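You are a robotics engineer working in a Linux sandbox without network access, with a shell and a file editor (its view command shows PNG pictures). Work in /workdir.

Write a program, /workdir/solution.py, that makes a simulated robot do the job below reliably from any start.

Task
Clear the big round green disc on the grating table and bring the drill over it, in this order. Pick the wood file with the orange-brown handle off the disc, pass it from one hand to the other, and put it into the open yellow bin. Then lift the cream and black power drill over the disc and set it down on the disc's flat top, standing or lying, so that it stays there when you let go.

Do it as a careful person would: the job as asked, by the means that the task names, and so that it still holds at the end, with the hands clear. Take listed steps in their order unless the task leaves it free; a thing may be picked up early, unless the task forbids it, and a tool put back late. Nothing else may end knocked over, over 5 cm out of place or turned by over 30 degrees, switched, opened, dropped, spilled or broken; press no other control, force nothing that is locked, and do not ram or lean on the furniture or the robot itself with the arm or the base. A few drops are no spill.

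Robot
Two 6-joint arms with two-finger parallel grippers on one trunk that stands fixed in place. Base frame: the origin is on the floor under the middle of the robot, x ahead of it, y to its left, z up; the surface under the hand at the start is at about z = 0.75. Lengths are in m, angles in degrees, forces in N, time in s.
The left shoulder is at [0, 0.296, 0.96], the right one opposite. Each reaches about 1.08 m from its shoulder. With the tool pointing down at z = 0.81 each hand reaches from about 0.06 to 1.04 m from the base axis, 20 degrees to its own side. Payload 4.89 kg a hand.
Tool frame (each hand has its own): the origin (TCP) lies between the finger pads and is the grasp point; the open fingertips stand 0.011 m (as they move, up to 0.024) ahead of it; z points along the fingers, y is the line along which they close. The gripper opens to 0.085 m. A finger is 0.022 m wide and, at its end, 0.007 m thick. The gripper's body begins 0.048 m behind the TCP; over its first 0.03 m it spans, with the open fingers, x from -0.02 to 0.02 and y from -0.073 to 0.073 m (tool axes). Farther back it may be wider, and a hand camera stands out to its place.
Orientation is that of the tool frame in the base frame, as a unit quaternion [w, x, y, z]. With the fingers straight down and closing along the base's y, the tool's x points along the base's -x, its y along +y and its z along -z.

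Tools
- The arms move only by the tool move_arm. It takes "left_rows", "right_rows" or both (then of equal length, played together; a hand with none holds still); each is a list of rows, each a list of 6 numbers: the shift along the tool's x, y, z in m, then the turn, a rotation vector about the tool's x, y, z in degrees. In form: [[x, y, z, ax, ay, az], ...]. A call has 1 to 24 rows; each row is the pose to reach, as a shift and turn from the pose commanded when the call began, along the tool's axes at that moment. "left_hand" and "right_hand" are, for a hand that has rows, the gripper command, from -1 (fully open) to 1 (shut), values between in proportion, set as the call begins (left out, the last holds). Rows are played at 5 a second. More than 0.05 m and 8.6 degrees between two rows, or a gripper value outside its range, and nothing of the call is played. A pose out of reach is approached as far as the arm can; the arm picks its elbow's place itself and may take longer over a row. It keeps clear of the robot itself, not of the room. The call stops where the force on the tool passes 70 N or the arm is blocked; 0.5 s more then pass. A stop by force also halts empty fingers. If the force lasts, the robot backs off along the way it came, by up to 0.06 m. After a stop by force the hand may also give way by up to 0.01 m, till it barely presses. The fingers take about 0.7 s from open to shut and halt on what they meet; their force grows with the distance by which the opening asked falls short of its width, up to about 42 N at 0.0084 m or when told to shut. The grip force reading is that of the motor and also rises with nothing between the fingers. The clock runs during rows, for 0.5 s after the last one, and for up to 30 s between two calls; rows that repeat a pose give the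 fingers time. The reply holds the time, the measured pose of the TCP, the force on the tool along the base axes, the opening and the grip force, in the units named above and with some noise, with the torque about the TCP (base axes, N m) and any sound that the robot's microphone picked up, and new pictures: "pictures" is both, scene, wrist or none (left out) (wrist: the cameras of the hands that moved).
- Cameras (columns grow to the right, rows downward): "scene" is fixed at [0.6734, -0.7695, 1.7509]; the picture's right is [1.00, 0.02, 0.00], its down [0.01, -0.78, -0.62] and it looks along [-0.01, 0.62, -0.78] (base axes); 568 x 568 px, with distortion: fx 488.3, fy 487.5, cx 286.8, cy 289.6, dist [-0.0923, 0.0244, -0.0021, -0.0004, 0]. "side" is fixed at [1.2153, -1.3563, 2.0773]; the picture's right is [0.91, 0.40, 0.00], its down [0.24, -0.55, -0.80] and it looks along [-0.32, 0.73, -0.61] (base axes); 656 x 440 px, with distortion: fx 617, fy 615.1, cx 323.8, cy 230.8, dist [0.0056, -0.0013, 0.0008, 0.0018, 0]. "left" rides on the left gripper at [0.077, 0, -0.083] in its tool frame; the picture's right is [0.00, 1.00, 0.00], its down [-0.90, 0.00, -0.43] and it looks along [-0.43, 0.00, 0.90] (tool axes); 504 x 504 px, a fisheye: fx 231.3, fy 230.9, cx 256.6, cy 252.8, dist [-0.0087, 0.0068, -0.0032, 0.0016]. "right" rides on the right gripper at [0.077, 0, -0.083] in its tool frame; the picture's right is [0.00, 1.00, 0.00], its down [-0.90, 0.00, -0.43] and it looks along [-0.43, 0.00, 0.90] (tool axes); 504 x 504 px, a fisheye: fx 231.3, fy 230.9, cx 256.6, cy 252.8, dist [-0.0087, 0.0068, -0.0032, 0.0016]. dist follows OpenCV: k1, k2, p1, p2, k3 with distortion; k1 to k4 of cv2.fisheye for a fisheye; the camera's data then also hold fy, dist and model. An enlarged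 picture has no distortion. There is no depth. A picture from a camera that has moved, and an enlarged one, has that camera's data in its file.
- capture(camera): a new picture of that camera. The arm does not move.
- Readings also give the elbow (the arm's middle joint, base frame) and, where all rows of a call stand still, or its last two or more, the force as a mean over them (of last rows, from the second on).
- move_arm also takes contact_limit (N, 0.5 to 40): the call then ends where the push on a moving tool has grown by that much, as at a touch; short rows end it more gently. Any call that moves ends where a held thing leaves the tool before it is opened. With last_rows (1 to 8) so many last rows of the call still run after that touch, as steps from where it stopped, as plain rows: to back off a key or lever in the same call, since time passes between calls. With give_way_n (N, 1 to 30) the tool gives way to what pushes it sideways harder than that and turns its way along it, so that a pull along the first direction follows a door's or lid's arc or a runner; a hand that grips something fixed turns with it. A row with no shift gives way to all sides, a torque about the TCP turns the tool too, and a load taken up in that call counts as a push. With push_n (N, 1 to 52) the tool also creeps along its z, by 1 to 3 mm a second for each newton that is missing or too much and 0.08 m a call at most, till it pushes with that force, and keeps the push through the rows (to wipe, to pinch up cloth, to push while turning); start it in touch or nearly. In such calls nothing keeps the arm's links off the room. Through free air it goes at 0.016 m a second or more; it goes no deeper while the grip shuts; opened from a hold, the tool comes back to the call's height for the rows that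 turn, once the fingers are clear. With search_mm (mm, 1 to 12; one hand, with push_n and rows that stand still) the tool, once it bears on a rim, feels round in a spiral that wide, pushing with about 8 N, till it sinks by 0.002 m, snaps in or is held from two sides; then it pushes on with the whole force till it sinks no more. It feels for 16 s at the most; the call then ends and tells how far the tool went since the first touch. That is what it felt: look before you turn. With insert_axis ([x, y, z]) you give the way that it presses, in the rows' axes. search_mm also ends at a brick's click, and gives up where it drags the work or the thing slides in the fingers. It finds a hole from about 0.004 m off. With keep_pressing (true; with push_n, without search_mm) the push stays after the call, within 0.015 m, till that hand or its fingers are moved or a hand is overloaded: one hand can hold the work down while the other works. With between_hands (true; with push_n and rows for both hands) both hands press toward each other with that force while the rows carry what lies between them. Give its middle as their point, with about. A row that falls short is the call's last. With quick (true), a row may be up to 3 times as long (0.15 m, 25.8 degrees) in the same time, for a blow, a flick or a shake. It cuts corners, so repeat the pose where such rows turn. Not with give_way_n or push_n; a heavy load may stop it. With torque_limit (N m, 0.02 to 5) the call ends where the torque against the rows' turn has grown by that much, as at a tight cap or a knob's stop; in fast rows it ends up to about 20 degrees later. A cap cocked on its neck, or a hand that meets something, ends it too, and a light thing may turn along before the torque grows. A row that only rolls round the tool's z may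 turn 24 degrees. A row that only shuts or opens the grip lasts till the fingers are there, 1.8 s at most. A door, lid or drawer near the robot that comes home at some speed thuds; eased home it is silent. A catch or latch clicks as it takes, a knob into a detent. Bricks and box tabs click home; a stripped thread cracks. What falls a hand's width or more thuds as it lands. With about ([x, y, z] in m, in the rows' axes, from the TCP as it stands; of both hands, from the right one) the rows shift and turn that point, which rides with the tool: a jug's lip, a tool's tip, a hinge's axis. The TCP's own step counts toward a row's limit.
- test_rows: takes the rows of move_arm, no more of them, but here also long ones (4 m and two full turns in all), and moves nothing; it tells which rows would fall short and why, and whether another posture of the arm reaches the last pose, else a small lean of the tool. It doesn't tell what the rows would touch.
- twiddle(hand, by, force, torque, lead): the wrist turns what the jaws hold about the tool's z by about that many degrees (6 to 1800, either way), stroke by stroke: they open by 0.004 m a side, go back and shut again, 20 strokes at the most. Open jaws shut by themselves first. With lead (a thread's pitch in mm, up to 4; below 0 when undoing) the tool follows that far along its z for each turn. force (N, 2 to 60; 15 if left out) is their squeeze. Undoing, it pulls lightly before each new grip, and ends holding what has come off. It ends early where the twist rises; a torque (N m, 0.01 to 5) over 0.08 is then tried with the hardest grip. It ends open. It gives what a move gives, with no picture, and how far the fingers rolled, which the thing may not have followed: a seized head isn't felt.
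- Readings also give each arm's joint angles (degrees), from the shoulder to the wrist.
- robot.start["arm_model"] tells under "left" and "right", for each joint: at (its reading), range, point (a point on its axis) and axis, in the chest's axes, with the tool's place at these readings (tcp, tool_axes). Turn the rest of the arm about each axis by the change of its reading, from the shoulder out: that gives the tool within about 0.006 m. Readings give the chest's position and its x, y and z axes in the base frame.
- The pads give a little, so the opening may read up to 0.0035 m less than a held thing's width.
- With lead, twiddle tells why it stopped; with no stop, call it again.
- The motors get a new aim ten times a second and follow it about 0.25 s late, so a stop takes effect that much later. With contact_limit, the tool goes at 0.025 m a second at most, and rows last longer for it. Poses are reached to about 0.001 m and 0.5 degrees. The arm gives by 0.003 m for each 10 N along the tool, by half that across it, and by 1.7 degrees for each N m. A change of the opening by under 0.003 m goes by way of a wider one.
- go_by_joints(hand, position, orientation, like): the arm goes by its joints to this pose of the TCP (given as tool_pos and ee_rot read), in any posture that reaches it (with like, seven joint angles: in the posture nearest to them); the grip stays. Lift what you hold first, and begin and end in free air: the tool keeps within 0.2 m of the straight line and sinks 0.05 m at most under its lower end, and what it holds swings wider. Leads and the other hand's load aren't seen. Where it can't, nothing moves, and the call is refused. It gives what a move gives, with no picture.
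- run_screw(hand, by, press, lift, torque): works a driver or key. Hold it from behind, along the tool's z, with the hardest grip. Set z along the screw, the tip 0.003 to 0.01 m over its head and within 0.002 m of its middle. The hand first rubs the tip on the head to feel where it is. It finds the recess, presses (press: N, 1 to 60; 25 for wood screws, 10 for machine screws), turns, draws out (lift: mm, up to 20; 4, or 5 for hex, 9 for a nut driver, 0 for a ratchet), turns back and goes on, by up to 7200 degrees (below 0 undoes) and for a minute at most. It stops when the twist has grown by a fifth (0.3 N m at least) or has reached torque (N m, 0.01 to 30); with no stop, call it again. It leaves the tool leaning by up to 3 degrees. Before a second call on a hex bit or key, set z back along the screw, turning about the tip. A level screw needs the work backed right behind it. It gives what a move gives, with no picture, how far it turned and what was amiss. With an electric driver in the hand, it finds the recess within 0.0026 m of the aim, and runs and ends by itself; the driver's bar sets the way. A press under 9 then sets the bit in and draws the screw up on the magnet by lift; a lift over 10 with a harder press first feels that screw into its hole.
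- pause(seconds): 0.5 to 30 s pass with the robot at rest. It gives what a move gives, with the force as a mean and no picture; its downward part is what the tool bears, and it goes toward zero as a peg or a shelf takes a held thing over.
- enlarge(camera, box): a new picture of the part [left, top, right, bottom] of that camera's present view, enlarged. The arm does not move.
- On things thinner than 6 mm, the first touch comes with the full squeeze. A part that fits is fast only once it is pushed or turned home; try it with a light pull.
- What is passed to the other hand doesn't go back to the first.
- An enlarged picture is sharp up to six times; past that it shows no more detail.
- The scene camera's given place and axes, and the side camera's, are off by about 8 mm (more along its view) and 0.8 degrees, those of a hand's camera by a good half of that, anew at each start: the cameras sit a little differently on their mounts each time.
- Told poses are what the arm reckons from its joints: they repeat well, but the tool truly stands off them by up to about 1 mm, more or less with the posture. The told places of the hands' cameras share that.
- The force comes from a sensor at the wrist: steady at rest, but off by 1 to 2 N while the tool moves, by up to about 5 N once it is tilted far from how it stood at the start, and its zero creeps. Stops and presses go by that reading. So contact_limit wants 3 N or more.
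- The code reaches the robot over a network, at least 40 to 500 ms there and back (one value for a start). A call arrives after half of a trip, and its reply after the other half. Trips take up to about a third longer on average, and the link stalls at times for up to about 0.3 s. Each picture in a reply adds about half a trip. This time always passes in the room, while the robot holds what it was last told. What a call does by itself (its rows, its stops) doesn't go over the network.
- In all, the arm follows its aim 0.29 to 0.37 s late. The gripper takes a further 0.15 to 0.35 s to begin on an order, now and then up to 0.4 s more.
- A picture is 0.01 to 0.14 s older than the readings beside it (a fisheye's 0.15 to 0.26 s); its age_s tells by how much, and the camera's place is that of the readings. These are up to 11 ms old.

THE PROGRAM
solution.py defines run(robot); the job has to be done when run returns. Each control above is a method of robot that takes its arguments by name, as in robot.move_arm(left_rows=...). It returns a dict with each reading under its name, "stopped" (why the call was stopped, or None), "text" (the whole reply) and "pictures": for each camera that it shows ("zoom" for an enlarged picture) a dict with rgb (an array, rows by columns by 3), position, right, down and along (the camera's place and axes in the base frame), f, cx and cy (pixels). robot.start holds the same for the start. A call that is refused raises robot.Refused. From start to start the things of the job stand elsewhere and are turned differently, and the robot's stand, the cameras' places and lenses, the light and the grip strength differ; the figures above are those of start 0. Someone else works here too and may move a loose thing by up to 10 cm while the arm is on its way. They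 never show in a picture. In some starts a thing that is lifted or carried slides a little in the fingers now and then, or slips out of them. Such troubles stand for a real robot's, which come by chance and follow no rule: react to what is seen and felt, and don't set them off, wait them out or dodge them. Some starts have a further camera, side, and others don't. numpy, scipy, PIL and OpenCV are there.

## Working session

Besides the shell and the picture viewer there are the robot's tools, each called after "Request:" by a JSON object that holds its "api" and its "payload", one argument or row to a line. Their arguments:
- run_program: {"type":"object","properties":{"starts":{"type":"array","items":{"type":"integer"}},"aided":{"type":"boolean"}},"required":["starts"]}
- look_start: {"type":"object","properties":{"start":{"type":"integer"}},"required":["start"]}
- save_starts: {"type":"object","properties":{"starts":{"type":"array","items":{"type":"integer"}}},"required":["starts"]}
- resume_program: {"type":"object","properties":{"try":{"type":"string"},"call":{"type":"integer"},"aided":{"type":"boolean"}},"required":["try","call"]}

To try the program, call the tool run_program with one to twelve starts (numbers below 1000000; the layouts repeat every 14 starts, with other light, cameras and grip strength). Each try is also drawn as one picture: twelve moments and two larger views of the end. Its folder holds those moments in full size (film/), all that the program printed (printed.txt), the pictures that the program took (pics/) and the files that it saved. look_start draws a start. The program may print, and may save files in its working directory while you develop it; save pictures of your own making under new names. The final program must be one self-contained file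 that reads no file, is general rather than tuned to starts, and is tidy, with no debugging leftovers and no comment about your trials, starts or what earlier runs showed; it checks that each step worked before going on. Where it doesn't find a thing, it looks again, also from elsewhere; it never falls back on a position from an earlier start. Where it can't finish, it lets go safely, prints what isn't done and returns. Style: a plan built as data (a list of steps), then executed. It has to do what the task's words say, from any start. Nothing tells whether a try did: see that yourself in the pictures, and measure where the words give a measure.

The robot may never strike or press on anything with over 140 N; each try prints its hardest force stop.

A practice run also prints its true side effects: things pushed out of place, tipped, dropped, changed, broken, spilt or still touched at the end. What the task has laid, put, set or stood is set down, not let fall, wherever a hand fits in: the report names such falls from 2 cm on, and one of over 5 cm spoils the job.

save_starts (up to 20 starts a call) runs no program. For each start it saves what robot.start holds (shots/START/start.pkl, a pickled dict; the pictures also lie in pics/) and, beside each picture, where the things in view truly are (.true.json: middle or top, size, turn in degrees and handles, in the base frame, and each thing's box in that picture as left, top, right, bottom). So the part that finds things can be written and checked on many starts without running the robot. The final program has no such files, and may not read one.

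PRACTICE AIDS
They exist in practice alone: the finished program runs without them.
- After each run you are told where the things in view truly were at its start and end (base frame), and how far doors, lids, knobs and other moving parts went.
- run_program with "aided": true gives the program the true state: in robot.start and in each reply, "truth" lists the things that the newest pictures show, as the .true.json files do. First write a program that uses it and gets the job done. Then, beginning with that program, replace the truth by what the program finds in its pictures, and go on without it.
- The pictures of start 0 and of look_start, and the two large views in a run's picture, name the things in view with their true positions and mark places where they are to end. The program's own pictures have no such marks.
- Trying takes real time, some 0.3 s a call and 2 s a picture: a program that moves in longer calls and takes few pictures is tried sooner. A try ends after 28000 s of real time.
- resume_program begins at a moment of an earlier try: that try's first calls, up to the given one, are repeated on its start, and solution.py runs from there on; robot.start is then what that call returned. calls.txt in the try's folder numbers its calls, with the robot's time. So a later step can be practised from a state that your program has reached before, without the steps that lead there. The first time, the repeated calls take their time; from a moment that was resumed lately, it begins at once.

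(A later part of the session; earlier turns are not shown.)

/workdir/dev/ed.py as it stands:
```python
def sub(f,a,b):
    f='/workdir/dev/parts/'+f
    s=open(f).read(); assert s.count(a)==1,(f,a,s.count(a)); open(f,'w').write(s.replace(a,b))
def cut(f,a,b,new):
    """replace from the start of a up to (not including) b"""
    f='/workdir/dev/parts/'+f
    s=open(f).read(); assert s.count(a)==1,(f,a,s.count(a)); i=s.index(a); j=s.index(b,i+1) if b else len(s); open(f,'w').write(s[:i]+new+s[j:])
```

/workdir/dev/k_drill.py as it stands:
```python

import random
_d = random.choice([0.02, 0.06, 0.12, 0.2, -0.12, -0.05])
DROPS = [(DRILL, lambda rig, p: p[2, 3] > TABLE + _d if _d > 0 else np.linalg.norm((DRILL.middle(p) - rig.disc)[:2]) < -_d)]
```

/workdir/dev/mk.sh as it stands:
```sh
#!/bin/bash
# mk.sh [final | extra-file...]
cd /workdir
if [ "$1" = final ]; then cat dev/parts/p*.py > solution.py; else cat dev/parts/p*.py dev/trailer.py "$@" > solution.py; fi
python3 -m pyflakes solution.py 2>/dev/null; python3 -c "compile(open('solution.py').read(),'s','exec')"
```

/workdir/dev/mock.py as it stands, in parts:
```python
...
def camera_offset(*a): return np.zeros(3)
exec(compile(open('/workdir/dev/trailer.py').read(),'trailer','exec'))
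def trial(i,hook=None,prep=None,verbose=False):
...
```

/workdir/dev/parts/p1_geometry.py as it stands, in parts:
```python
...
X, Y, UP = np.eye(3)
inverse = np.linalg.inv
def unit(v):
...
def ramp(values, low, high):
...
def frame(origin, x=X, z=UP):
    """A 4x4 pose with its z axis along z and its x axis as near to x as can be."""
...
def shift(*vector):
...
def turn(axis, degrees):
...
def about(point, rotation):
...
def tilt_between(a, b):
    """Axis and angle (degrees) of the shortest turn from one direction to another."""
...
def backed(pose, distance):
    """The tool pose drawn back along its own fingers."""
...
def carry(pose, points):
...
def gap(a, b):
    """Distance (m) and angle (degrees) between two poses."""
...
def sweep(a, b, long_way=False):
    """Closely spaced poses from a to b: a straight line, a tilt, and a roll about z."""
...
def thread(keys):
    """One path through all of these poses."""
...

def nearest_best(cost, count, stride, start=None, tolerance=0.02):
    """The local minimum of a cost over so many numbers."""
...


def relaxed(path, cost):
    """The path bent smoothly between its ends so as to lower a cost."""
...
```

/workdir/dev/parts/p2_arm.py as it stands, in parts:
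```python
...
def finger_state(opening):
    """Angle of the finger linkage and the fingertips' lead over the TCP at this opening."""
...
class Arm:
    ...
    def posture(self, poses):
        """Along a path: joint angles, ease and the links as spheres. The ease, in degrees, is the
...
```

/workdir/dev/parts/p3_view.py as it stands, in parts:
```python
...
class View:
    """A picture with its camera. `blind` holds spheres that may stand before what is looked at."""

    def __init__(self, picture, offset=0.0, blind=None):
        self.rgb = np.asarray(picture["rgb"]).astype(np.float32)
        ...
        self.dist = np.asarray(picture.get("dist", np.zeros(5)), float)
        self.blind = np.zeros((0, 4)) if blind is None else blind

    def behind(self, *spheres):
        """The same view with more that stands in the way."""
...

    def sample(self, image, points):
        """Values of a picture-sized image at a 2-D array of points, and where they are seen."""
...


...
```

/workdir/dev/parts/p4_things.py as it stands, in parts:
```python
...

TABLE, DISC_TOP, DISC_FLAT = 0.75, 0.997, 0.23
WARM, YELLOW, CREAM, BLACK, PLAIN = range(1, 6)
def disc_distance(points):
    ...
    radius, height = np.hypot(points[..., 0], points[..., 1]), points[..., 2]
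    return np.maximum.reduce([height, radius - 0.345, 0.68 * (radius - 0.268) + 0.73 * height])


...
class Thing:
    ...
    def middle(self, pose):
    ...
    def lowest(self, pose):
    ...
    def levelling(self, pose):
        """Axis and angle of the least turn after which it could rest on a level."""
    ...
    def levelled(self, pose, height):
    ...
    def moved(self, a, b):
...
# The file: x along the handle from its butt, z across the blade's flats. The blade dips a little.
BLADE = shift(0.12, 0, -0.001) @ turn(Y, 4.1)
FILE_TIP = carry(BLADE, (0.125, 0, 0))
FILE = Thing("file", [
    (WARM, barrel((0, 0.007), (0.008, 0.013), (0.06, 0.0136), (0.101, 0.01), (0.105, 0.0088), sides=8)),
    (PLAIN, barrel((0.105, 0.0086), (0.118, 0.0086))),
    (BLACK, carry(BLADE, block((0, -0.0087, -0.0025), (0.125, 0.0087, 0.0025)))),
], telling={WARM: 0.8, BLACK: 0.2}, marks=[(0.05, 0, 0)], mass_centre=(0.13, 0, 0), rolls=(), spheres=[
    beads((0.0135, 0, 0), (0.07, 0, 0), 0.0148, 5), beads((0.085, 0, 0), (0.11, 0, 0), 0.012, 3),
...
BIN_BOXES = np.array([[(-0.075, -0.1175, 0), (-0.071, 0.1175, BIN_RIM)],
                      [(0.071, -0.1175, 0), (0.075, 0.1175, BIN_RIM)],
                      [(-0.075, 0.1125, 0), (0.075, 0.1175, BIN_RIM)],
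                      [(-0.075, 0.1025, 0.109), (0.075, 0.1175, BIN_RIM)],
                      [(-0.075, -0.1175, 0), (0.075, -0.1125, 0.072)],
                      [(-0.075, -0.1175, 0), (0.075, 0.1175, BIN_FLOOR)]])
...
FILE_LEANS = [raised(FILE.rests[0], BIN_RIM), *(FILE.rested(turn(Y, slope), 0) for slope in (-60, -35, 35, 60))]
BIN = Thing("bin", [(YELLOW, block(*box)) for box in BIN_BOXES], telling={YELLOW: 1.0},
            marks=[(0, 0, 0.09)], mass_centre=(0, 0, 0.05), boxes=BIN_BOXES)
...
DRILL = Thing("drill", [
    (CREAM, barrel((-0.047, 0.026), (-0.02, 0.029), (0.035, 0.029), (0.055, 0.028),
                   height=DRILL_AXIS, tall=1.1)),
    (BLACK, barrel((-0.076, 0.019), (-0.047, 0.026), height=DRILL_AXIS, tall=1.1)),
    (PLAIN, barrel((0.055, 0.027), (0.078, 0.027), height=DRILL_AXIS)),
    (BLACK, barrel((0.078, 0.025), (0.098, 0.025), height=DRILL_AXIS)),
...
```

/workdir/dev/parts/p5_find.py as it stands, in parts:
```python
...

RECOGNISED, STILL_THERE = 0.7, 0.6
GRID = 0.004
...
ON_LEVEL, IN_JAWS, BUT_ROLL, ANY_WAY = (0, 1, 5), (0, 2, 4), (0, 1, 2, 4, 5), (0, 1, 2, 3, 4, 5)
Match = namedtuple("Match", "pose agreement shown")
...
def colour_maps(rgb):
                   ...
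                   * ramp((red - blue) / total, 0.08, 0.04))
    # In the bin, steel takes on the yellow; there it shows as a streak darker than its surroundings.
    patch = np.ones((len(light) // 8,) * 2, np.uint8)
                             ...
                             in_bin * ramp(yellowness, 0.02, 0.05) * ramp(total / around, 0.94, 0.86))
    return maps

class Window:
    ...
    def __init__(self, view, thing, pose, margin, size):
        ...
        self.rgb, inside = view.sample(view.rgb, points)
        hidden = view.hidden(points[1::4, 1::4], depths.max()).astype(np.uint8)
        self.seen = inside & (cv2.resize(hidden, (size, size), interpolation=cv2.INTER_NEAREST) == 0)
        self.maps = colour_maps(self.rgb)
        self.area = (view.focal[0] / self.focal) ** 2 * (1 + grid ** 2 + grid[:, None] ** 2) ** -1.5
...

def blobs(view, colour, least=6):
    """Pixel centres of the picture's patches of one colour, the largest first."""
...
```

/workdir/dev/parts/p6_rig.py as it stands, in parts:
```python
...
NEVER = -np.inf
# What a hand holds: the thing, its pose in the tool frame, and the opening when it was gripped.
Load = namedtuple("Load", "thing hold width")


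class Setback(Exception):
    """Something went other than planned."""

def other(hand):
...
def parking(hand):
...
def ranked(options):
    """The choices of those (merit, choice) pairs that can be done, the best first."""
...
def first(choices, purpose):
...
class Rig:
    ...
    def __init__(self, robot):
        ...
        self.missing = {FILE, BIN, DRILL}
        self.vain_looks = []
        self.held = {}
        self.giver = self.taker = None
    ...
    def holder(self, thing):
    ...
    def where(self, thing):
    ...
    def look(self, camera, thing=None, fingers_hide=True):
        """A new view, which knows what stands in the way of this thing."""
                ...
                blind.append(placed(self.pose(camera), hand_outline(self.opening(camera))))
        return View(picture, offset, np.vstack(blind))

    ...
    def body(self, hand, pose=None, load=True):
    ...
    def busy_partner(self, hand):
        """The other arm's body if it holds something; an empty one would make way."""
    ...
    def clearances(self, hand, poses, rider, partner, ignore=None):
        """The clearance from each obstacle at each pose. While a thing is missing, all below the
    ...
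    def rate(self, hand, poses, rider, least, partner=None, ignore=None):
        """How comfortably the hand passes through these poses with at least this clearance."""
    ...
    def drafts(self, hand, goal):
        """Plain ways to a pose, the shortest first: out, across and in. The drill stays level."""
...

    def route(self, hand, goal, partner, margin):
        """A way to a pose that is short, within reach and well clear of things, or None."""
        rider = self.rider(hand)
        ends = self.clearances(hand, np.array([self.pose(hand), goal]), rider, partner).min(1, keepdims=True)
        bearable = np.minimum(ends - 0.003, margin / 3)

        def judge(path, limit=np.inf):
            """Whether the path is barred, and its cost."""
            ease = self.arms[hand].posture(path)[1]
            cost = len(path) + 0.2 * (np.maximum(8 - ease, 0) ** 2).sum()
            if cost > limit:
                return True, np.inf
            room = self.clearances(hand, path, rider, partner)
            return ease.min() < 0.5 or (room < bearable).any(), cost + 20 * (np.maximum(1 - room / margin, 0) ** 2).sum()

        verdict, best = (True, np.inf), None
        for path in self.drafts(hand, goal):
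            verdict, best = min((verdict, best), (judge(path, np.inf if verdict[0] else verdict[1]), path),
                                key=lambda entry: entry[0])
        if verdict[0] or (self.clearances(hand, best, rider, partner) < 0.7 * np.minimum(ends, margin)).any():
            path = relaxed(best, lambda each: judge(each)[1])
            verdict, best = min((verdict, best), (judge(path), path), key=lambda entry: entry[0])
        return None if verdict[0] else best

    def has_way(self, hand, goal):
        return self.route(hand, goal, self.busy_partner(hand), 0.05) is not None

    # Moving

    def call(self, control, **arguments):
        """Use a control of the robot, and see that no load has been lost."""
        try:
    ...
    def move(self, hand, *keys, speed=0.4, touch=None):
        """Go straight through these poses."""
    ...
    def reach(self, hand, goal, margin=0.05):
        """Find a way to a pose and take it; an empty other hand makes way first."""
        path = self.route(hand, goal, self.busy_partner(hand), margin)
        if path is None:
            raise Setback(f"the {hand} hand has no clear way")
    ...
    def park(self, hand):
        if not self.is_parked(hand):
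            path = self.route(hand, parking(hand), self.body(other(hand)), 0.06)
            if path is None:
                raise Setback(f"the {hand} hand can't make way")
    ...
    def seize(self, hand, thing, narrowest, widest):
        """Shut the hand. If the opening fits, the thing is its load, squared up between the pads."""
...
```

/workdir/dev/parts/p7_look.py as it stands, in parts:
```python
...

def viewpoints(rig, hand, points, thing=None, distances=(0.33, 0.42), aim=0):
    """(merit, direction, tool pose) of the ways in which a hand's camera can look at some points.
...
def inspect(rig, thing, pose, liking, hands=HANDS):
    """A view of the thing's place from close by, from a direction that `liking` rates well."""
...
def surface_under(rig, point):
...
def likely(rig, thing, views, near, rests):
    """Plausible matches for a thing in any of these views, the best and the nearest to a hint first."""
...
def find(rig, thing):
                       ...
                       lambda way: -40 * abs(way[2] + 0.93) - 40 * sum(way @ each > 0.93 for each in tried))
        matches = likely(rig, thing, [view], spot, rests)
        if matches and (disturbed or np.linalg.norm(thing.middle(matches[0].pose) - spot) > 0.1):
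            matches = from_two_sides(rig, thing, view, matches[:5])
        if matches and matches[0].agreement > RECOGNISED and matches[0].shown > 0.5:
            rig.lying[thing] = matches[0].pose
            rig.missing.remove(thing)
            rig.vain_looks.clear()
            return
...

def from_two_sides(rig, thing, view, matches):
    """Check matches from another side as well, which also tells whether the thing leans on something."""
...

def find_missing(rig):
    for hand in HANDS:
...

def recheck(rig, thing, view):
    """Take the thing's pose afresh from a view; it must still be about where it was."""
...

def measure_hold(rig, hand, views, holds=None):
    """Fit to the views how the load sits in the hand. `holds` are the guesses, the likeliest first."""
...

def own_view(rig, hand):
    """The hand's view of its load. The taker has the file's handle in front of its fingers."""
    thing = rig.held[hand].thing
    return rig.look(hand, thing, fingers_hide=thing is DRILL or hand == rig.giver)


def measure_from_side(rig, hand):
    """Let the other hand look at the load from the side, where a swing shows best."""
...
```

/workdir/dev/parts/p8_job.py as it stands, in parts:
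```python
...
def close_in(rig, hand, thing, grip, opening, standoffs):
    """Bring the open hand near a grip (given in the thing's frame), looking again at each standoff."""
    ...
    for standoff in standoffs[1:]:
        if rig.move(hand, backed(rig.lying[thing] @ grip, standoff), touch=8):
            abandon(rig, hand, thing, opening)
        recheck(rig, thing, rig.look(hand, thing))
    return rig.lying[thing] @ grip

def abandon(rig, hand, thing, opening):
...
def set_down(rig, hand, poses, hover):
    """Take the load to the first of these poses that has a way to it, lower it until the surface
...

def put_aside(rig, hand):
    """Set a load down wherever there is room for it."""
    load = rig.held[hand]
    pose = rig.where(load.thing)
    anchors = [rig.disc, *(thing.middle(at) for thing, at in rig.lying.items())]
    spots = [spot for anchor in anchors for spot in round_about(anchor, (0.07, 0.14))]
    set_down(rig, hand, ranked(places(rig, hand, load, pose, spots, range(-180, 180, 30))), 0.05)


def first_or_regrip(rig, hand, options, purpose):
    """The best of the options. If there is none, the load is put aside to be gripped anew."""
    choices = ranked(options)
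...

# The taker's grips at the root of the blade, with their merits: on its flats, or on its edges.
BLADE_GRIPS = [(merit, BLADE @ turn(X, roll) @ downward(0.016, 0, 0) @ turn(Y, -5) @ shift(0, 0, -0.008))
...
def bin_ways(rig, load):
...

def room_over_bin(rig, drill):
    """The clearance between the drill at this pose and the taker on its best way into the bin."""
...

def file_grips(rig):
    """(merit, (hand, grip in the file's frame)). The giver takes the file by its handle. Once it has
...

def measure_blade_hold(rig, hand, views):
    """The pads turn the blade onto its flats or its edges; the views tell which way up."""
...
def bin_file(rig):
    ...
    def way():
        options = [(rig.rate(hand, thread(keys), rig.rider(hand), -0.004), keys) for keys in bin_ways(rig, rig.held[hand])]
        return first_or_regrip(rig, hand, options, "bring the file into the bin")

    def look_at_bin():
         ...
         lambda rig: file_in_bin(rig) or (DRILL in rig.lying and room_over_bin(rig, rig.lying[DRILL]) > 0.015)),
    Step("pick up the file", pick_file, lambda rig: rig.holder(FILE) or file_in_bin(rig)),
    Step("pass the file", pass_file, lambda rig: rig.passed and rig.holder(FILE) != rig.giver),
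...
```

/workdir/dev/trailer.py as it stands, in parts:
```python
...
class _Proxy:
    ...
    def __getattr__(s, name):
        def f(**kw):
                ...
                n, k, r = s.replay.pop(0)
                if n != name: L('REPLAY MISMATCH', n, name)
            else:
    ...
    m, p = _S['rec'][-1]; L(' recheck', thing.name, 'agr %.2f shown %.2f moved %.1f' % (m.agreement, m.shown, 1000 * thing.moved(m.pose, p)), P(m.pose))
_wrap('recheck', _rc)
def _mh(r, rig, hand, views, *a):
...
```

View /workdir/start0/pics/000_scene.png

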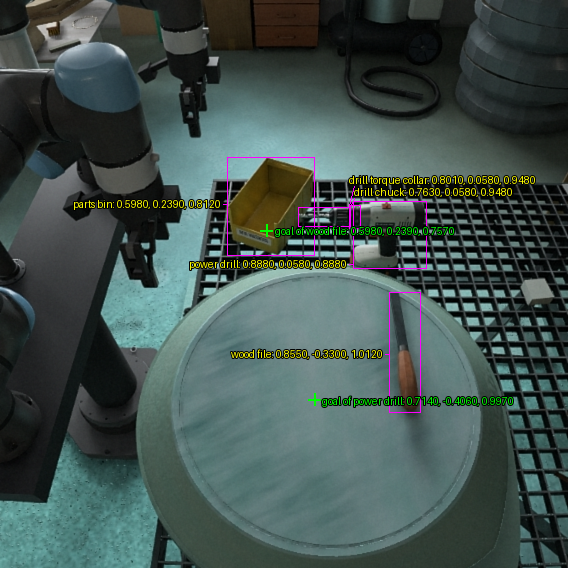

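```bash
cd /workdir/dev; rm -rf parts_bak3; cp -r parts parts_bak3; cat > e1.py <<'E'
exec(open('/workdir/dev/ed.py').read())
# ---- geometry: ray against boxes
sub('p1_geometry.py','''def nearest_best(''','''def box_depth(eye, rays, boxes):
    """How far each ray from the eye runs before it meets one of the boxes."""
    crossings = (boxes - eye) / (rays[..., None, None, :] + 1e-12)
    enter, leave = crossings.min(-2).max(-1), crossings.max(-2).min(-1)
    return np.where((0 < enter) & (enter < leave), enter, np.inf).min(-1)


def nearest_best(''')
# ---- view
sub('p3_view.py','''    """A picture with its camera. `blind` holds spheres that may stand before what is looked at."""

    def __init__(self, picture, offset=0.0, blind=None):''','''    """A picture with its camera, and with what may stand before the thing that is looked at:
    some spheres (`blind`) and the bin, given by its pose."""

    def __init__(self, picture, offset=0.0, blind=None, bin_pose=None):''')
sub('p3_view.py','''        self.blind = np.zeros((0, 4)) if blind is None else blind
''','''        self.blind = np.zeros((0, 4)) if blind is None else blind
        self.bin_pose = bin_pose
''')
sub('p3_view.py','''    def sample(self''','''    def walled_off(self, points, body):
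        """In which directions a wall of the bin stands before a body, given by points all over it."""
        if self.bin_pose is None:
            return False
        rays, towards = unit(points - self.position), body - self.position
        depths = np.linalg.norm(towards, axis=1)[(rays @ unit(towards).T).argmax(-1)]
        eye = carry(inverse(self.bin_pose), self.position)
        return box_depth(eye, rays @ self.bin_pose[:3, :3], BIN_BOXES[:-1]) < depths - 0.015

    def sample(self''')
sub('p4_things.py','TABLE, DISC_TOP, DISC_FLAT = 0.75, 0.997, 0.23','TABLE, DISC_TOP = 0.75, 0.997')
sub('p4_things.py','radius - 0.345','radius - 0.338')
# ---- find
sub('p5_find.py','RECOGNISED, STILL_THERE = 0.7, 0.6','RECOGNISED = 0.7\nSTILL_THERE = {FILE: 0.4, BIN: 0.6, DRILL: 0.6}')
sub('p5_find.py','''        hidden = view.hidden(points[1::4, 1::4], depths.max()).astype(np.uint8)
        self.seen = inside & (cv2.resize(hidden, (size, size), interpolation=cv2.INTER_NEAREST) == 0)
''','''        coarse = points[1::4, 1::4]
        hidden = view.hidden(coarse, depths.max()) | view.walled_off(coarse, carry(pose, thing.spheres[:, :3]))
        self.seen = inside & ~hidden.repeat(4, 0).repeat(4, 1)
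''')
cut('p5_find.py','    # In the bin, steel takes on','    return maps','''    # In the bin, the blade shows as a streak that is darker or less yellow than its surroundings.
    patch = np.ones((len(light) // 8,) * 2, np.uint8)
    around, in_bin = (cv2.morphologyEx(each, cv2.MORPH_CLOSE, patch) for each in (total, maps[YELLOW]))
    streak = np.maximum(1 - maps[YELLOW], ramp(total / around, 0.94, 0.86)) * (1 - maps[WARM])
    maps[BLACK] = np.maximum(ramp(bright, 0.58, 0.36) * ramp((red - blue) / total, 0.09, 0.04), in_bin * streak)
''')
sub('p5_find.py','''def blobs(''','''def refine_leaning(thing, views, pose, reach):
    """As refine, for a thing that needn't lie level. It takes views from more than one place."""
    return refine(thing, views, pose, BUT_ROLL if thing.round else ANY_WAY, pose @ shift(*thing.mass_centre), reach)


def blobs(''')
# ---- rig
sub('p6_rig.py','''        self.vain_looks = []
''','''        self.first_places, self.sightings = {}, {}
        self.vain_looks, self.vain_grips = [], Counter()
''')
sub('p6_rig.py','''        return View(picture, offset, np.vstack(blind))''','''        return View(picture, offset, np.vstack(blind), None if thing is BIN else self.lying.get(BIN))''')
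cut('p6_rig.py','    def route(self','    # Moving','''    def route(self, hand, goal, partner, margin):
        """The best Way to a pose: short, within reach and with about this margin to things."""
        rider, start = self.rider(hand), self.pose(hand)
        ends = self.clearances(hand, np.array([start, goal]), rider, partner).min(1, keepdims=True)
        least_ease = min(0.5, self.arms[hand].ease([start]) - 1)

        def judged(path, limit=np.inf):
            ease = self.arms[hand].posture(path)[1]
            cost = len(path) + 0.2 * (np.maximum(8 - ease, 0) ** 2).sum()
            if cost > limit:
                return Way(BARRED, np.inf, path)
            room = self.clearances(hand, path, rider, partner)
            state = sum((room < np.minimum(ends - 0.003, least)).any() for least in (margin / 3, 0.003))
            cost += 20 * (np.maximum(1 - room / margin, 0) ** 2).sum()
            return Way(BARRED if ease.min() < least_ease else state, cost, path)

        def better(*ways):
            return min(ways, key=lambda way: way[:2])

        best = Way(BARRED, np.inf, None)
        for path in self.drafts(hand, goal):
            best = better(best, judged(path, best.cost if best.state == CLEAR else np.inf))
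        room = self.clearances(hand, best.path, rider, partner)
        if best.state != CLEAR or (room < 0.7 * np.minimum(ends, margin)).any():
            best = better(best, judged(relaxed(best.path, lambda path: judged(path).cost)))
        return best

    def has_way(self, hand, goal):
        return self.route(hand, goal, self.busy_partner(hand), 0.05).state == CLEAR

''')
sub('p6_rig.py','''Load = namedtuple("Load", "thing hold width")
''','''Load = namedtuple("Load", "thing hold width")

Way = namedtuple("Way", "state cost path")
CLEAR, TIGHT, BARRED = range(3)
''')
sub('p6_rig.py','''        path = self.route(hand, goal, self.busy_partner(hand), margin)
        if path is None:''','''        state, _, path = self.route(hand, goal, self.busy_partner(hand), margin)
        if state == BARRED:''')
sub('p6_rig.py','''            path = self.route(hand, parking(hand), self.body(other(hand)), 0.06)
            if path is None:''','''            state, _, path = self.route(hand, parking(hand), self.body(other(hand)), 0.06)
            if state == BARRED:''')
# ---- look
sub('p7_look.py','distances=(0.33, 0.42)','distances=(0.33, 0.42, 0.55)')
sub('p7_look.py','''        matches = likely(rig, thing, [view], spot, rests)
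''','''        matches = likely(rig, thing, [view], spot, rests)
        rig.sightings[thing] = [view]
''')
sub('p7_look.py','''from_two_sides(rig, thing, view, matches[:5])''','''from_two_sides(rig, thing, matches[:5])''')
sub('p7_look.py','''            rig.missing.remove(thing)
''','''            rig.first_places.setdefault(thing, thing.middle(matches[0].pose))
            rig.missing.remove(thing)
''')
cut('p7_look.py','def from_two_sides','def find_missing','''def from_two_sides(rig, thing, matches):
    """Check matches from another side as well, which also tells whether the thing leans on something."""
    pose, views = matches[0].pose, rig.sightings[thing]
    before = unit(thing.middle(pose) - views[0].position)
    views.append(inspect(rig, thing, pose, lambda way: -3 * abs(tilt_between(way, before)[1] - 35) - 20 * way[2]))
    options = []
    for match in matches:
        level = thing.levelled(match.pose, surface_under(rig, thing.middle(match.pose)))
        options.append((0.06, refine(thing, views, level)))
        if thing is not BIN:
            options.append((0, refine_leaning(thing, views, match.pose, 0.06)))
    return ranked((match.agreement + bonus, match) for bonus, match in options
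                  if thing.lowest(match.pose)[2] > TABLE - 0.04)


''')
cut('p7_look.py','def recheck','def measure_hold','''def still_there(rig, thing, view):
    """Take the thing's pose afresh from a view, if it is about where it was."""
    pose = rig.lying[thing]
    if thing.levelling(pose)[1] < 5:
        match = refine(thing, [view], pose, firmness=3 * (thing is FILE))
    else:
        rig.sightings[thing].append(view)
        match = refine_leaning(thing, rig.sightings[thing], pose, 0.03)
    if match.agreement < STILL_THERE[thing] or thing.moved(match.pose, pose) > 0.035:
        return False
    rig.lying[thing] = match.pose
    return True


def recheck(rig, thing, view):
    if not still_there(rig, thing, view):
        rig.missing.add(thing)
        raise Setback(f"the {thing.name} is not where it was")


''')
cut('p7_look.py','def own_view','def measure_from_side','''def own_view(rig, hand):
    """The hand's view of its load. A handle that reaches out under the camera is in front of the fingers."""
    load = rig.held[hand]
    return rig.look(hand, load.thing, fingers_hide=load.thing is DRILL or load.hold[0, 3] < 0.09)


''')
# ---- job
sub('p8_job.py','''        if rig.move(hand, backed(rig.lying[thing] @ grip, standoff), touch=8):
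            abandon(rig, hand, thing, opening)
        recheck(rig, thing, rig.look(hand, thing))
''','''        touched = rig.move(hand, backed(rig.lying[thing] @ grip, standoff), touch=8)
        if touched or not still_there(rig, thing, rig.look(hand, thing)):
            abandon(rig, hand, thing, opening)
''')
cut('p8_job.py','def put_aside','def first_or_regrip','''def put_aside(rig, hand):
    """Set a load down within easy reach: on the disc, or on the table round the drill's first place."""
    load, base = rig.held[hand], rig.arms[hand].base
    spots = round_about(rig.disc, (0.07,)) + round_about(rig.first_places[DRILL], (0.1, 0.18, 0.26))
    spots = [spot for spot in spots if not 0.1 < np.linalg.norm((spot - rig.disc)[:2]) < 0.38]
    options = places(rig, hand, load, rig.where(load.thing), spots, range(-180, 180, 30))
    set_down(rig, hand, ranked((merit - 60 * np.linalg.norm(load.thing.middle(place) - base), place)
                               for merit, place in options), 0.05)


''')
sub('p8_job.py','''def room_over_bin(''','''def free_bin_ways(rig, load):
    """(merit, way) for the taker with this load."""
    rider = rig.rider(rig.taker, load.width, load)
    return [(rig.rate(rig.taker, thread(keys), rider, -0.004, ignore=FILE), keys) for keys in bin_ways(rig, load)]


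def room_over_bin(''')
sub('p8_job.py','''        options = [(rig.rate(hand, thread(keys), rig.rider(hand), -0.004), keys) for keys in bin_ways(rig, rig.held[hand])]
        return first_or_regrip(rig, hand, options, "bring the file into the bin")
''','''        return first_or_regrip(rig, hand, free_bin_ways(rig, rig.held[hand]), "bring the file into the bin")
''')
sub('p8_job.py','''# The taker's grips at the root''','''# Where a lying file can be gripped: how far from its butt, the opening to come with, and the merit.
Spot = namedtuple("Spot", "along opening merit")
GIVER_SPOTS = [Spot(0.05, 0.055, 0), Spot(0.025, 0.048, -25)]
TAKER_SPOTS = [Spot(0.136, 0.036, 35), Spot(0.06, 0.05, 40), Spot(0.185, 0.036, 30),
               Spot(0.025, 0.048, 20), Spot(0.225, 0.036, 15)]

# The taker's grips at the root''')
cut('p8_job.py','def file_grips','def measure_blade_hold','''def grips_at(rig, hand, spot):
    """(merit, grip in the file's frame) for getting the fingertips past the lying file at this spot."""
    pose = rig.lying[FILE]
    square = about(FILE.middle(pose), turn(*FILE.levelling(pose)).T)
    level = inverse(square) @ pose
    point = carry(level, (spot.along, 0, 0) if spot.along < FERRULE else carry(BLADE, (spot.along - FERRULE, 0, 0)))
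    rider, (_, tip) = rig.rider(hand, spot.opening), finger_state(spot.opening)
    for facing, pitch, roll in product((1, -1), range(-40, 41, 10), range(-30, 31, 10)):
        tool = square @ frame(point, x=level[:3, 0] * facing, z=-UP) @ turn(X, roll) @ turn(Y, pitch)
        merit = rig.rate(hand, sweep(backed(tool, tip - 0.002), backed(tool, 0.11)), rider, 0.001, ignore=FILE)
        if merit > NEVER:
            merit += facing * (3 if hand == rig.giver else -8) - 0.4 * abs(pitch) - 0.5 * abs(roll)
            yield merit, inverse(pose) @ backed(tool, 0.011)


def file_grips(rig):
    """(merit, (hand, spot, grip)). Once the file has been passed, the taker is preferred, above all
    with a grip that lets it go straight on to the bin. No other grip takes the file out of the bin."""
    for hand, spot in [*product([rig.giver], GIVER_SPOTS), *product([rig.taker] * rig.passed, TAKER_SPOTS)]:
        misses = rig.vain_grips[spot]
        for merit, grip in grips_at(rig, hand, spot):
            direct = spot == TAKER_SPOTS[0] and ranked(free_bin_ways(rig, Load(FILE, inverse(grip), 0.005))) != []
            if direct or not file_in_bin(rig):
                yield merit + spot.merit + 30 * direct - 20 * misses * (misses - 1), (hand, spot, grip)


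def pick_file(rig):
    """Go down round the file until the fingertips touch what it lies on, and leave them room to shut."""
    hand, spot, grip = first(ranked(file_grips(rig)), "grip the file")
    rig.vain_grips[spot] += 1
    tool = close_in(rig, hand, FILE, grip, spot.opening, (0.09, 0.03))
    touched = rig.move(hand, backed(tool, -0.009), touch=5)
    rig.move(hand, backed(rig.pose(hand), 0.0256 - finger_state(spot.opening)[1]) if touched else tool)
    if not (still_there(rig, FILE, rig.look(hand, FILE)) and gap(rig.pose(hand), rig.lying[FILE] @ grip)[0] < 0.016
            and rig.seize(hand, FILE, 0.002, 0.036)):
        abandon(rig, hand, FILE, spot.opening)
    rig.vain_grips.clear()
    rig.move(hand, backed(rig.pose(hand), 0.06))
    if spot.along > FERRULE:
        measure_blade_hold(rig, hand, [own_view(rig, hand)])


''')
sub('p4_things.py','BLADE = shift(0.12, 0, -0.001)','FERRULE = 0.12\nBLADE = shift(FERRULE, 0, -0.001)')
sub('p8_job.py','''pick_file, lambda rig: rig.holder(FILE) or file_in_bin(rig)),''','''pick_file, lambda rig: rig.holder(FILE) or file_in_bin(rig), 8),''')
E
python3 e1.py; python3 - <<'E'
s=open('/workdir/dev/trailer.py').read()
s=s.replace("_wrap('recheck', _rc)","_wrap('still_there', _rc)")
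open('/workdir/dev/trailer.py','w').write(s)
E
./mk.sh; (python3 mock.py 0 1 2 3 4 5 6 > m_a.txt 2>&1 &  python3 mock.py 7 8 9 10 11 12 13 > m_b.txt 2>&1; wait); cat m_a.txt m_b.txt | cut -c1-250
```

```text
0 t181 cpu6 calls91 pics38  ease18@77 disc-3@84 arm14@46 file8@62 bin2@59 drill12@73 ['rel file 9', 'rel drill -5'] []
1 t181 cpu6 calls91 pics38  ease15@78 disc-3@84 arm14@47 file8@63 bin2@60 drill12@74 ['rel file 9', 'rel drill -5'] []
2 t184 cpu6 calls92 pics38  ease18@79 disc-3@85 arm14@46 file8@62 bin1@61 drill12@75 ['rel file 9', 'rel drill -5'] []
3 t184 cpu6 calls91 pics38  ease10@3 disc-3@84 arm14@46 file8@63 bin2@60 drill12@74 ['rel file 9', 'rel drill -5'] []
4 t175 cpu6 calls90 pics38  ease13@3 disc-3@83 arm14@47 file8@62 bin2@59 drill12@73 ['rel file 9', 'rel drill -5'] []
5 t235 cpu20 calls112 pics44 ROOM ease8@99 disc-3@105 arm14@67 file8@83 bin2@80 drill8@46 ['rel drill -5', 'rel file 9', 'rel drill -5'] []
6 t183 cpu5 calls89 pics37  ease14@72 disc-3@82 arm14@45 file8@61 bin2@58 drill12@72 ['rel file 9', 'rel drill -5'] []
7 t178 cpu6 calls89 pics38  ease11@3 disc-3@83 arm14@46 file8@62 bin2@59 drill8@84 ['rel file 9', 'rel drill -5'] []
8 t171 cpu6 calls88 pics37  ease14@71 disc-3@81 arm14@43 file8@58 bin1@57 drill12@71 ['rel file 9', 'rel drill -5'] []
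9 t171 cpu6 calls89 pics38  ease18@76 disc-3@82 arm14@46 file8@61 bin2@58 drill12@72 ['rel file 9', 'rel drill -5'] []
10 t176 cpu6 calls90 pics38  ease10@3 disc-3@83 arm14@47 file8@62 bin2@59 drill12@73 ['rel file 9', 'rel drill -5'] []
11 t177 cpu6 calls90 pics38  ease18@77 disc-3@83 arm14@47 file8@62 bin1@61 drill12@73 ['rel file 9', 'rel drill -5'] []
12 t182 cpu6 calls91 pics38  ease18@73 disc-3@84 arm14@46 file8@62 bin2@59 drill12@73 ['rel file 9', 'rel drill -5'] []
13 t195 cpu6 calls94 pics38  ease7@84 disc-3@87 arm14@47 file8@64 bin2@61 drill8@88 ['rel file 9', 'rel drill -5'] []
```

```bash
cd /workdir/dev; cat > t2.py <<'E'
exec(open('/workdir/dev/rp.py').read())
D,binp=pickle.load(open('v45.pkl','rb'))
V={}
for k,d in D.items():
    v=View.__new__(View); v.__dict__.update(d); v.bin_pose=binp; V[k]=v
true=shift(0.8579,0.3133,0.7444)@turn(UP,-119.1)@turn(Y,-40.9)@turn(X,3.7)
class R: disc=np.array([0.714,-0.406,0.997])
for a,b in ((64,66),(72,74),(76,78)):
    t=time.time()
    ms=likely(R,FILE,[V[a]],FILE.middle(true),FILE.rests+FILE_LEANS)
    out=ranked([(m.agreement+0.06,m) for m in (refine(FILE,[V[a],V[b]],FILE.levelled(x.pose,TABLE)) for x in ms[:5])]+[(m.agreement,m) for m in (refine_leaning(FILE,[V[a],V[b]],x.pose,0.06) for x in ms[:5])])
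    pr(a,b,['%.2f'%m.agreement for m in ms],[('%.2f/%.2f'%(m.agreement,m.shown),round(1000*FILE.moved(m.pose,true))) for m in out[:5]],P(out[0].pose),time.time()-t)
    p=out[0].pose; vs=[V[a],V[b]]
    for k in (80,83):
        vs.append(V[k]); m=refine_leaning(FILE,vs,p,0.03); p=m.pose; pr('   ',k,'%.2f'%m.agreement,round(1000*FILE.moved(p,true)),P(p))
ks=[64,66,72,74,78]
mont([show(V[k],FILE,p,size=300) for k in ks]+[showmap(V[k],FILE,p,size=300) for k in ks],5)
E
python3 t2.py
```

```text
[0 0]  likely file 1 [('0.76/1.00', [0.8, 0.242, 0.866], -140), ('0.75/0.99', [0.802, 0.225, 0.831], -125), ('0.70/1.00', [0.817, 0.308, 0.866], 112)]
64 66 ['0.76', '0.75', '0.70', '0.66', '0.65', '0.61', '0.59', '0.57', '0.56'] [('0.79/1.00', 24), ('0.78/0.99', 25), ('0.72/0.93', 76), ('0.63/0.89', 186), ('0.67/0.91', 108)] [0.8605, 0.3084, 0.7574] [-11.2, -38.5, -125.8] 2.7966384887695312
    80 0.83 19 [0.8574, 0.3189, 0.7585] [-15.3, -35.9, -118.9]
    83 0.86 22 [0.857, 0.3194, 0.7601] [-16.0, -32.8, -117.7]
[0 0]  likely file 1 [('0.77/1.00', [0.802, 0.247, 0.866], -139), ('0.76/1.00', [0.802, 0.223, 0.831], -124), ('0.70/1.00', [0.818, 0.308, 0.866], 108)]
72 74 ['0.77', '0.76', '0.70', '0.73', '0.73', '0.63', '0.62', '0.54'] [('0.81/1.00', 51), ('0.79/1.00', 12), ('0.68/0.89', 169), ('0.68/0.88', 169), ('0.66/0.89', 159)] [0.8569, 0.2973, 0.7499] [-5.9, -50.1, -131.9] 2.9200870990753174
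    80 0.84 18 [0.8561, 0.3177, 0.7577] [-15.6, -36.3, -117.9]
    83 0.87 18 [0.8571, 0.3183, 0.7578] [-15.5, -34.6, -118.1]
[0 0]  likely file 1 [('0.84/0.99', [0.807, 0.246, 0.866], -133), ('0.88/0.90', [0.807, 0.22, 0.831], -118), ('0.91/0.77', [0.815, 0.189, 0.763], -108)]
76 78 ['0.84', '0.88', '0.91', '0.76', '0.72', '0.67', '0.57', '0.81'] [('0.81/1.00', 40), ('0.79/1.00', 15), ('0.67/0.94', 158), ('0.67/0.94', 158), ('0.67/0.94', 158)] [0.8572, 0.2997, 0.7492] [-3.9, -48.0, -128.8] 2.6263740062713623
    80 0.83 15 [0.8564, 0.3171, 0.7569] [-10.6, -35.3, -118.1]
    83 0.87 17 [0.8564, 0.3182, 0.7574] [-10.9, -34.5, -117.5]
```

```bash
cd /workdir/dev; cat > t3.py <<'E'
exec(open('/workdir/dev/rp.py').read())
import re
for r in sys.argv[1:]:
    buf=io.StringIO(); old=sys.stdout; sys.stdout=buf
    try: replay(r,quiet=False)
    except Exception as e: pr('ERR',repr(e))
    sys.stdout=old
    f=lambda t:[(m[0],m[1][0],m[2]) for m in re.findall(r'\[(\d+) \d+\]  (?:recheck|hold \w+) (\w+) agr ([\d.]+)',t)]
    a,b=f(open('/workdir/runs/%s/log.txt'%r).read()),f(buf.getvalue())
    pr(r,'MISMATCH' in buf.getvalue(),[l for l in buf.getvalue().split('\n') if '##' in l or 'ERR' in l][:3]); pr('  ',' '.join('%s%s:%s'%(x[1],x[0],x[2][1:]) for x in a)); pr('  ',' '.join('%s%s:%s'%(x[1],x[0],x[2][1:]) for x in b))
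E
(python3 t3.py 013_start31 012_start29 012_start33 > a.txt 2>&1 & python3 t3.py 013_start36 012_start37 012_start41 > b.txt 2>&1; wait); cat a.txt b.txt | cut -c1-260
```

```text
013_start31 False ["ERR ValueError('attempt to get argmax of an empty sequence')"]
   f35:.96 f38:.95 f41:.94 f47:.86 f55:.85 b61:.97 b63:.97 b70:.97 f71:.90 d75:.90 d77:.89 d79:.89 d87:.82 d93:.89
   f35:.95 f38:.95 f41:.94 f47:.86 f55:.86
012_start29 True ["ERR KeyError('side')"]
   f24:.94 f27:.93 f30:.92 f37:.87 f45:.87 b50:.98 b52:.98 b59:.98 f60:.73 d64:.88 d66:.88 d68:.90 d76:.84 d81:.89
   
012_start33 True ["ERR KeyError('side')"]
   d31:.86 d33:.87 d35:.84 d42:.81 d48:.86 f51:.95 f54:.95 f57:.95 f64:.83 f72:.85 b77:.95 f80:.92 b82:.95 b89:.96 f90:.71 d95:.90 d97:.87 d99:.88 d107:.82 d113:.89
   
013_start36 False ["ERR ValueError('attempt to get argmax of an empty sequence')"]
   f30:.96 f33:.96 f36:.95 f42:.89 f50:.84 b54:.96 b56:.97 b63:.97 f64:.91 d68:.87 d70:.88 d72:.85 d80:.83 d85:.88
   f30:.96 f33:.96 f36:.95 f42:.90 f50:.83
012_start37 True ["[14 28] ## Setback in 'check the hands' cameras': the left hand fell short", "ERR KeyError('scene')"]
   f26:.95 f29:.96 f32:.93 f38:.83 f46:.85 b50:.96 b52:.95 b59:.95 f60:.65 d64:.90 d66:.88 d68:.91 d76:.81 d82:.87
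   
012_start41 True ["ERR KeyError('side')"]
   f26:.96 f29:.00 f36:.81 f39:.81 f42:.81 f49:.78 f57:.89 b63:.95 b65:.96 b72:.96 f73:.73 d79:.87 d81:.87 d83:.85 d91:.83 d97:.88
   
```

```bash
cd /workdir/dev; python3 - <<'E'
exec(open('/workdir/dev/ed.py').read())
sub('p3_view.py','if self.bin_pose is None:','if self.bin_pose is None or not len(body):')
sub('p6_rig.py','None if thing is BIN else self.lying.get(BIN)','self.lying.get(BIN)')
E
cat > t2.py <<'E'
exec(open('/workdir/dev/rp.py').read())
D,binp=pickle.load(open('v45.pkl','rb'))
V={}
for k,d in D.items():
    v=View.__new__(View); v.__dict__.update(d); v.bin_pose=binp; V[k]=v
true=shift(0.8564,0.3175,0.7572)@turn(UP,-118)@turn(Y,-35)@turn(X,-10)
class R: disc=np.array([0.714,-0.406,0.997])
for a,b in ((64,66),(72,74),(76,78)):
    vs=[V[a],V[b]]
    ms=likely(R,FILE,[V[a]],FILE.middle(true),FILE.rests+FILE_LEANS)
    pr('at truth',refine(FILE,vs,true,reach=1e-4).agreement)
    for x in ms[:2]+[Match(true,0,0)]:
        p=x.pose; o=[]
        for i in range(3):
            m=refine_leaning(FILE,vs,p,0.06); p=m.pose; o.append(('%.2f'%m.agreement,round(1000*FILE.moved(p,true))))
        pr(a,b,o,P(p))
ks=[76,78,80,83]
mont([show(V[k],FILE,p,size=300) for k in ks]+[showmap(V[k],FILE,p,size=300) for k in ks],4)
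E
python3 t2.py > c.txt & python3 t3.py 013_start31 013_start36; wait; cat c.txt
```

```text
013_start31 False ['[97 206] ## Done: the file is in the bin and the drill is on the disc.']
   f35:.96 f38:.95 f41:.94 f47:.86 f55:.85 b61:.97 b63:.97 b70:.97 f71:.90 d75:.90 d77:.89 d79:.89 d87:.82 d93:.89
   f35:.95 f38:.95 f41:.94 f47:.86 f55:.86 b61:.97 b63:.97 b70:.97 f71:.88 d75:.90 d77:.89 d79:.89 d87:.82 d93:.89
013_start36 True ["[78 178] ## Setback in 'set the drill on the disc': the left hand fell short", "[79 178] ## Setback in 'set the drill on the disc': the left hand fell short", "[80 178] ## Setback in 'set the drill on the disc': the left hand fell short"]
   f30:.96 f33:.96 f36:.95 f42:.89 f50:.84 b54:.96 b56:.97 b63:.97 f64:.91 d68:.87 d70:.88 d72:.85 d80:.83 d85:.88
   f30:.96 f33:.96 f36:.95 f42:.90 f50:.83 b54:.96 b56:.97 b63:.97 f64:.86 d68:.87 d70:.88 d72:.85
[0 0]  likely file 1 [('0.76/1.00', [0.8, 0.242, 0.866], -140), ('0.75/0.99', [0.802, 0.225, 0.831], -125), ('0.70/1.00', [0.817, 0.308, 0.866], 112)]
at truth 0.7563165198865017
64 66 [('0.79', 24), ('0.78', 18), ('0.78', 14)] [0.8624, 0.3129, 0.7592] [-12.5, -33.9, -123.6]
64 66 [('0.78', 14), ('0.78', 15), ('0.78', 17)] [0.8627, 0.3115, 0.761] [0.1, -34.6, -125.4]
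64 66 [('0.78', 14), ('0.78', 13), ('0.77', 14)] [0.8634, 0.3138, 0.7609] [-7.0, -32.4, -123.4]
[0 0]  likely file 1 [('0.77/1.00', [0.802, 0.247, 0.866], -139), ('0.76/1.00', [0.802, 0.223, 0.831], -124), ('0.70/1.00', [0.818, 0.308, 0.866], 108)]
at truth 0.7821698789950557
72 74 [('0.81', 59), ('0.80', 58), ('0.80', 54)] [0.8567, 0.3002, 0.753] [-7.2, -48.1, -130.2]
72 74 [('0.79', 13), ('0.79', 9), ('0.79', 7)] [0.857, 0.3126, 0.7562] [-2.7, -37.1, -119.4]
72 74 [('0.79', 6), ('0.80', 4), ('0.80', 6)] [0.8577, 0.3141, 0.7565] [-10.1, -34.2, -117.8]
[0 0]  likely file 1 [('0.84/0.99', [0.807, 0.246, 0.866], -133), ('0.88/0.90', [0.807, 0.22, 0.831], -118), ('0.91/0.77', [0.815, 0.189, 0.763], -108)]
at truth 0.7706049413097269
76 78 [('0.81', 47), ('0.81', 50), ('0.81', 47)] [0.8572, 0.299, 0.7492] [-4.0, -48.1, -128.8]
76 78 [('0.79', 15), ('0.80', 14), ('0.80', 16)] [0.858, 0.308, 0.7474] [1.5, -39.2, -120.4]
76 78 [('0.80', 10), ('0.80', 14), ('0.80', 13)] [0.8585, 0.3092, 0.7479] [-9.1, -38.4, -119.5]
```

```bash
cd /workdir/dev; python3 - <<'E'
exec(open('/workdir/dev/ed.py').read())
sub('p7_look.py','''        match = refine(thing, [view], pose, firmness=3 * (thing is FILE))
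''','''        match, leeway = refine(thing, [view], pose, firmness=3 * (thing is FILE)), 0.035
''')
sub('p7_look.py','''        match = refine_leaning(thing, rig.sightings[thing], pose, 0.03)
''','''        match, leeway = refine_leaning(thing, rig.sightings[thing], pose, 0.04), 0.07
''')
sub('p7_look.py','thing.moved(match.pose, pose) > 0.035','thing.moved(match.pose, pose) > leeway')
E
cat > k_shift.py <<'E'

import random
def _shifted(st, thing):
    left = [1]
    def act(rig):
        if left and thing in rig.lying:
            left.pop(); p = rig.lying[thing]; d = random.uniform(0.03, 0.1); a = random.uniform(0, 6.28); y = random.uniform(-20, 20)
            rig.lying[thing] = shift(d * math.cos(a), d * math.sin(a), 0) @ about(thing.middle(p), turn(UP, y)) @ p
            L('  SHIFT', thing.name, round(d, 3), round(math.degrees(a)), round(y))
        st.action(rig)
    return st._replace(action=act)
PLAN[:] = [_shifted(s, BIN) if 'into the bin' in s.name else _shifted(s, DRILL) if 'on the disc' in s.name else s for s in PLAN]
E
./mk.sh dev/k_drill.py dev/drop.py dev/k_shift.py
```

```text
(no output)
```

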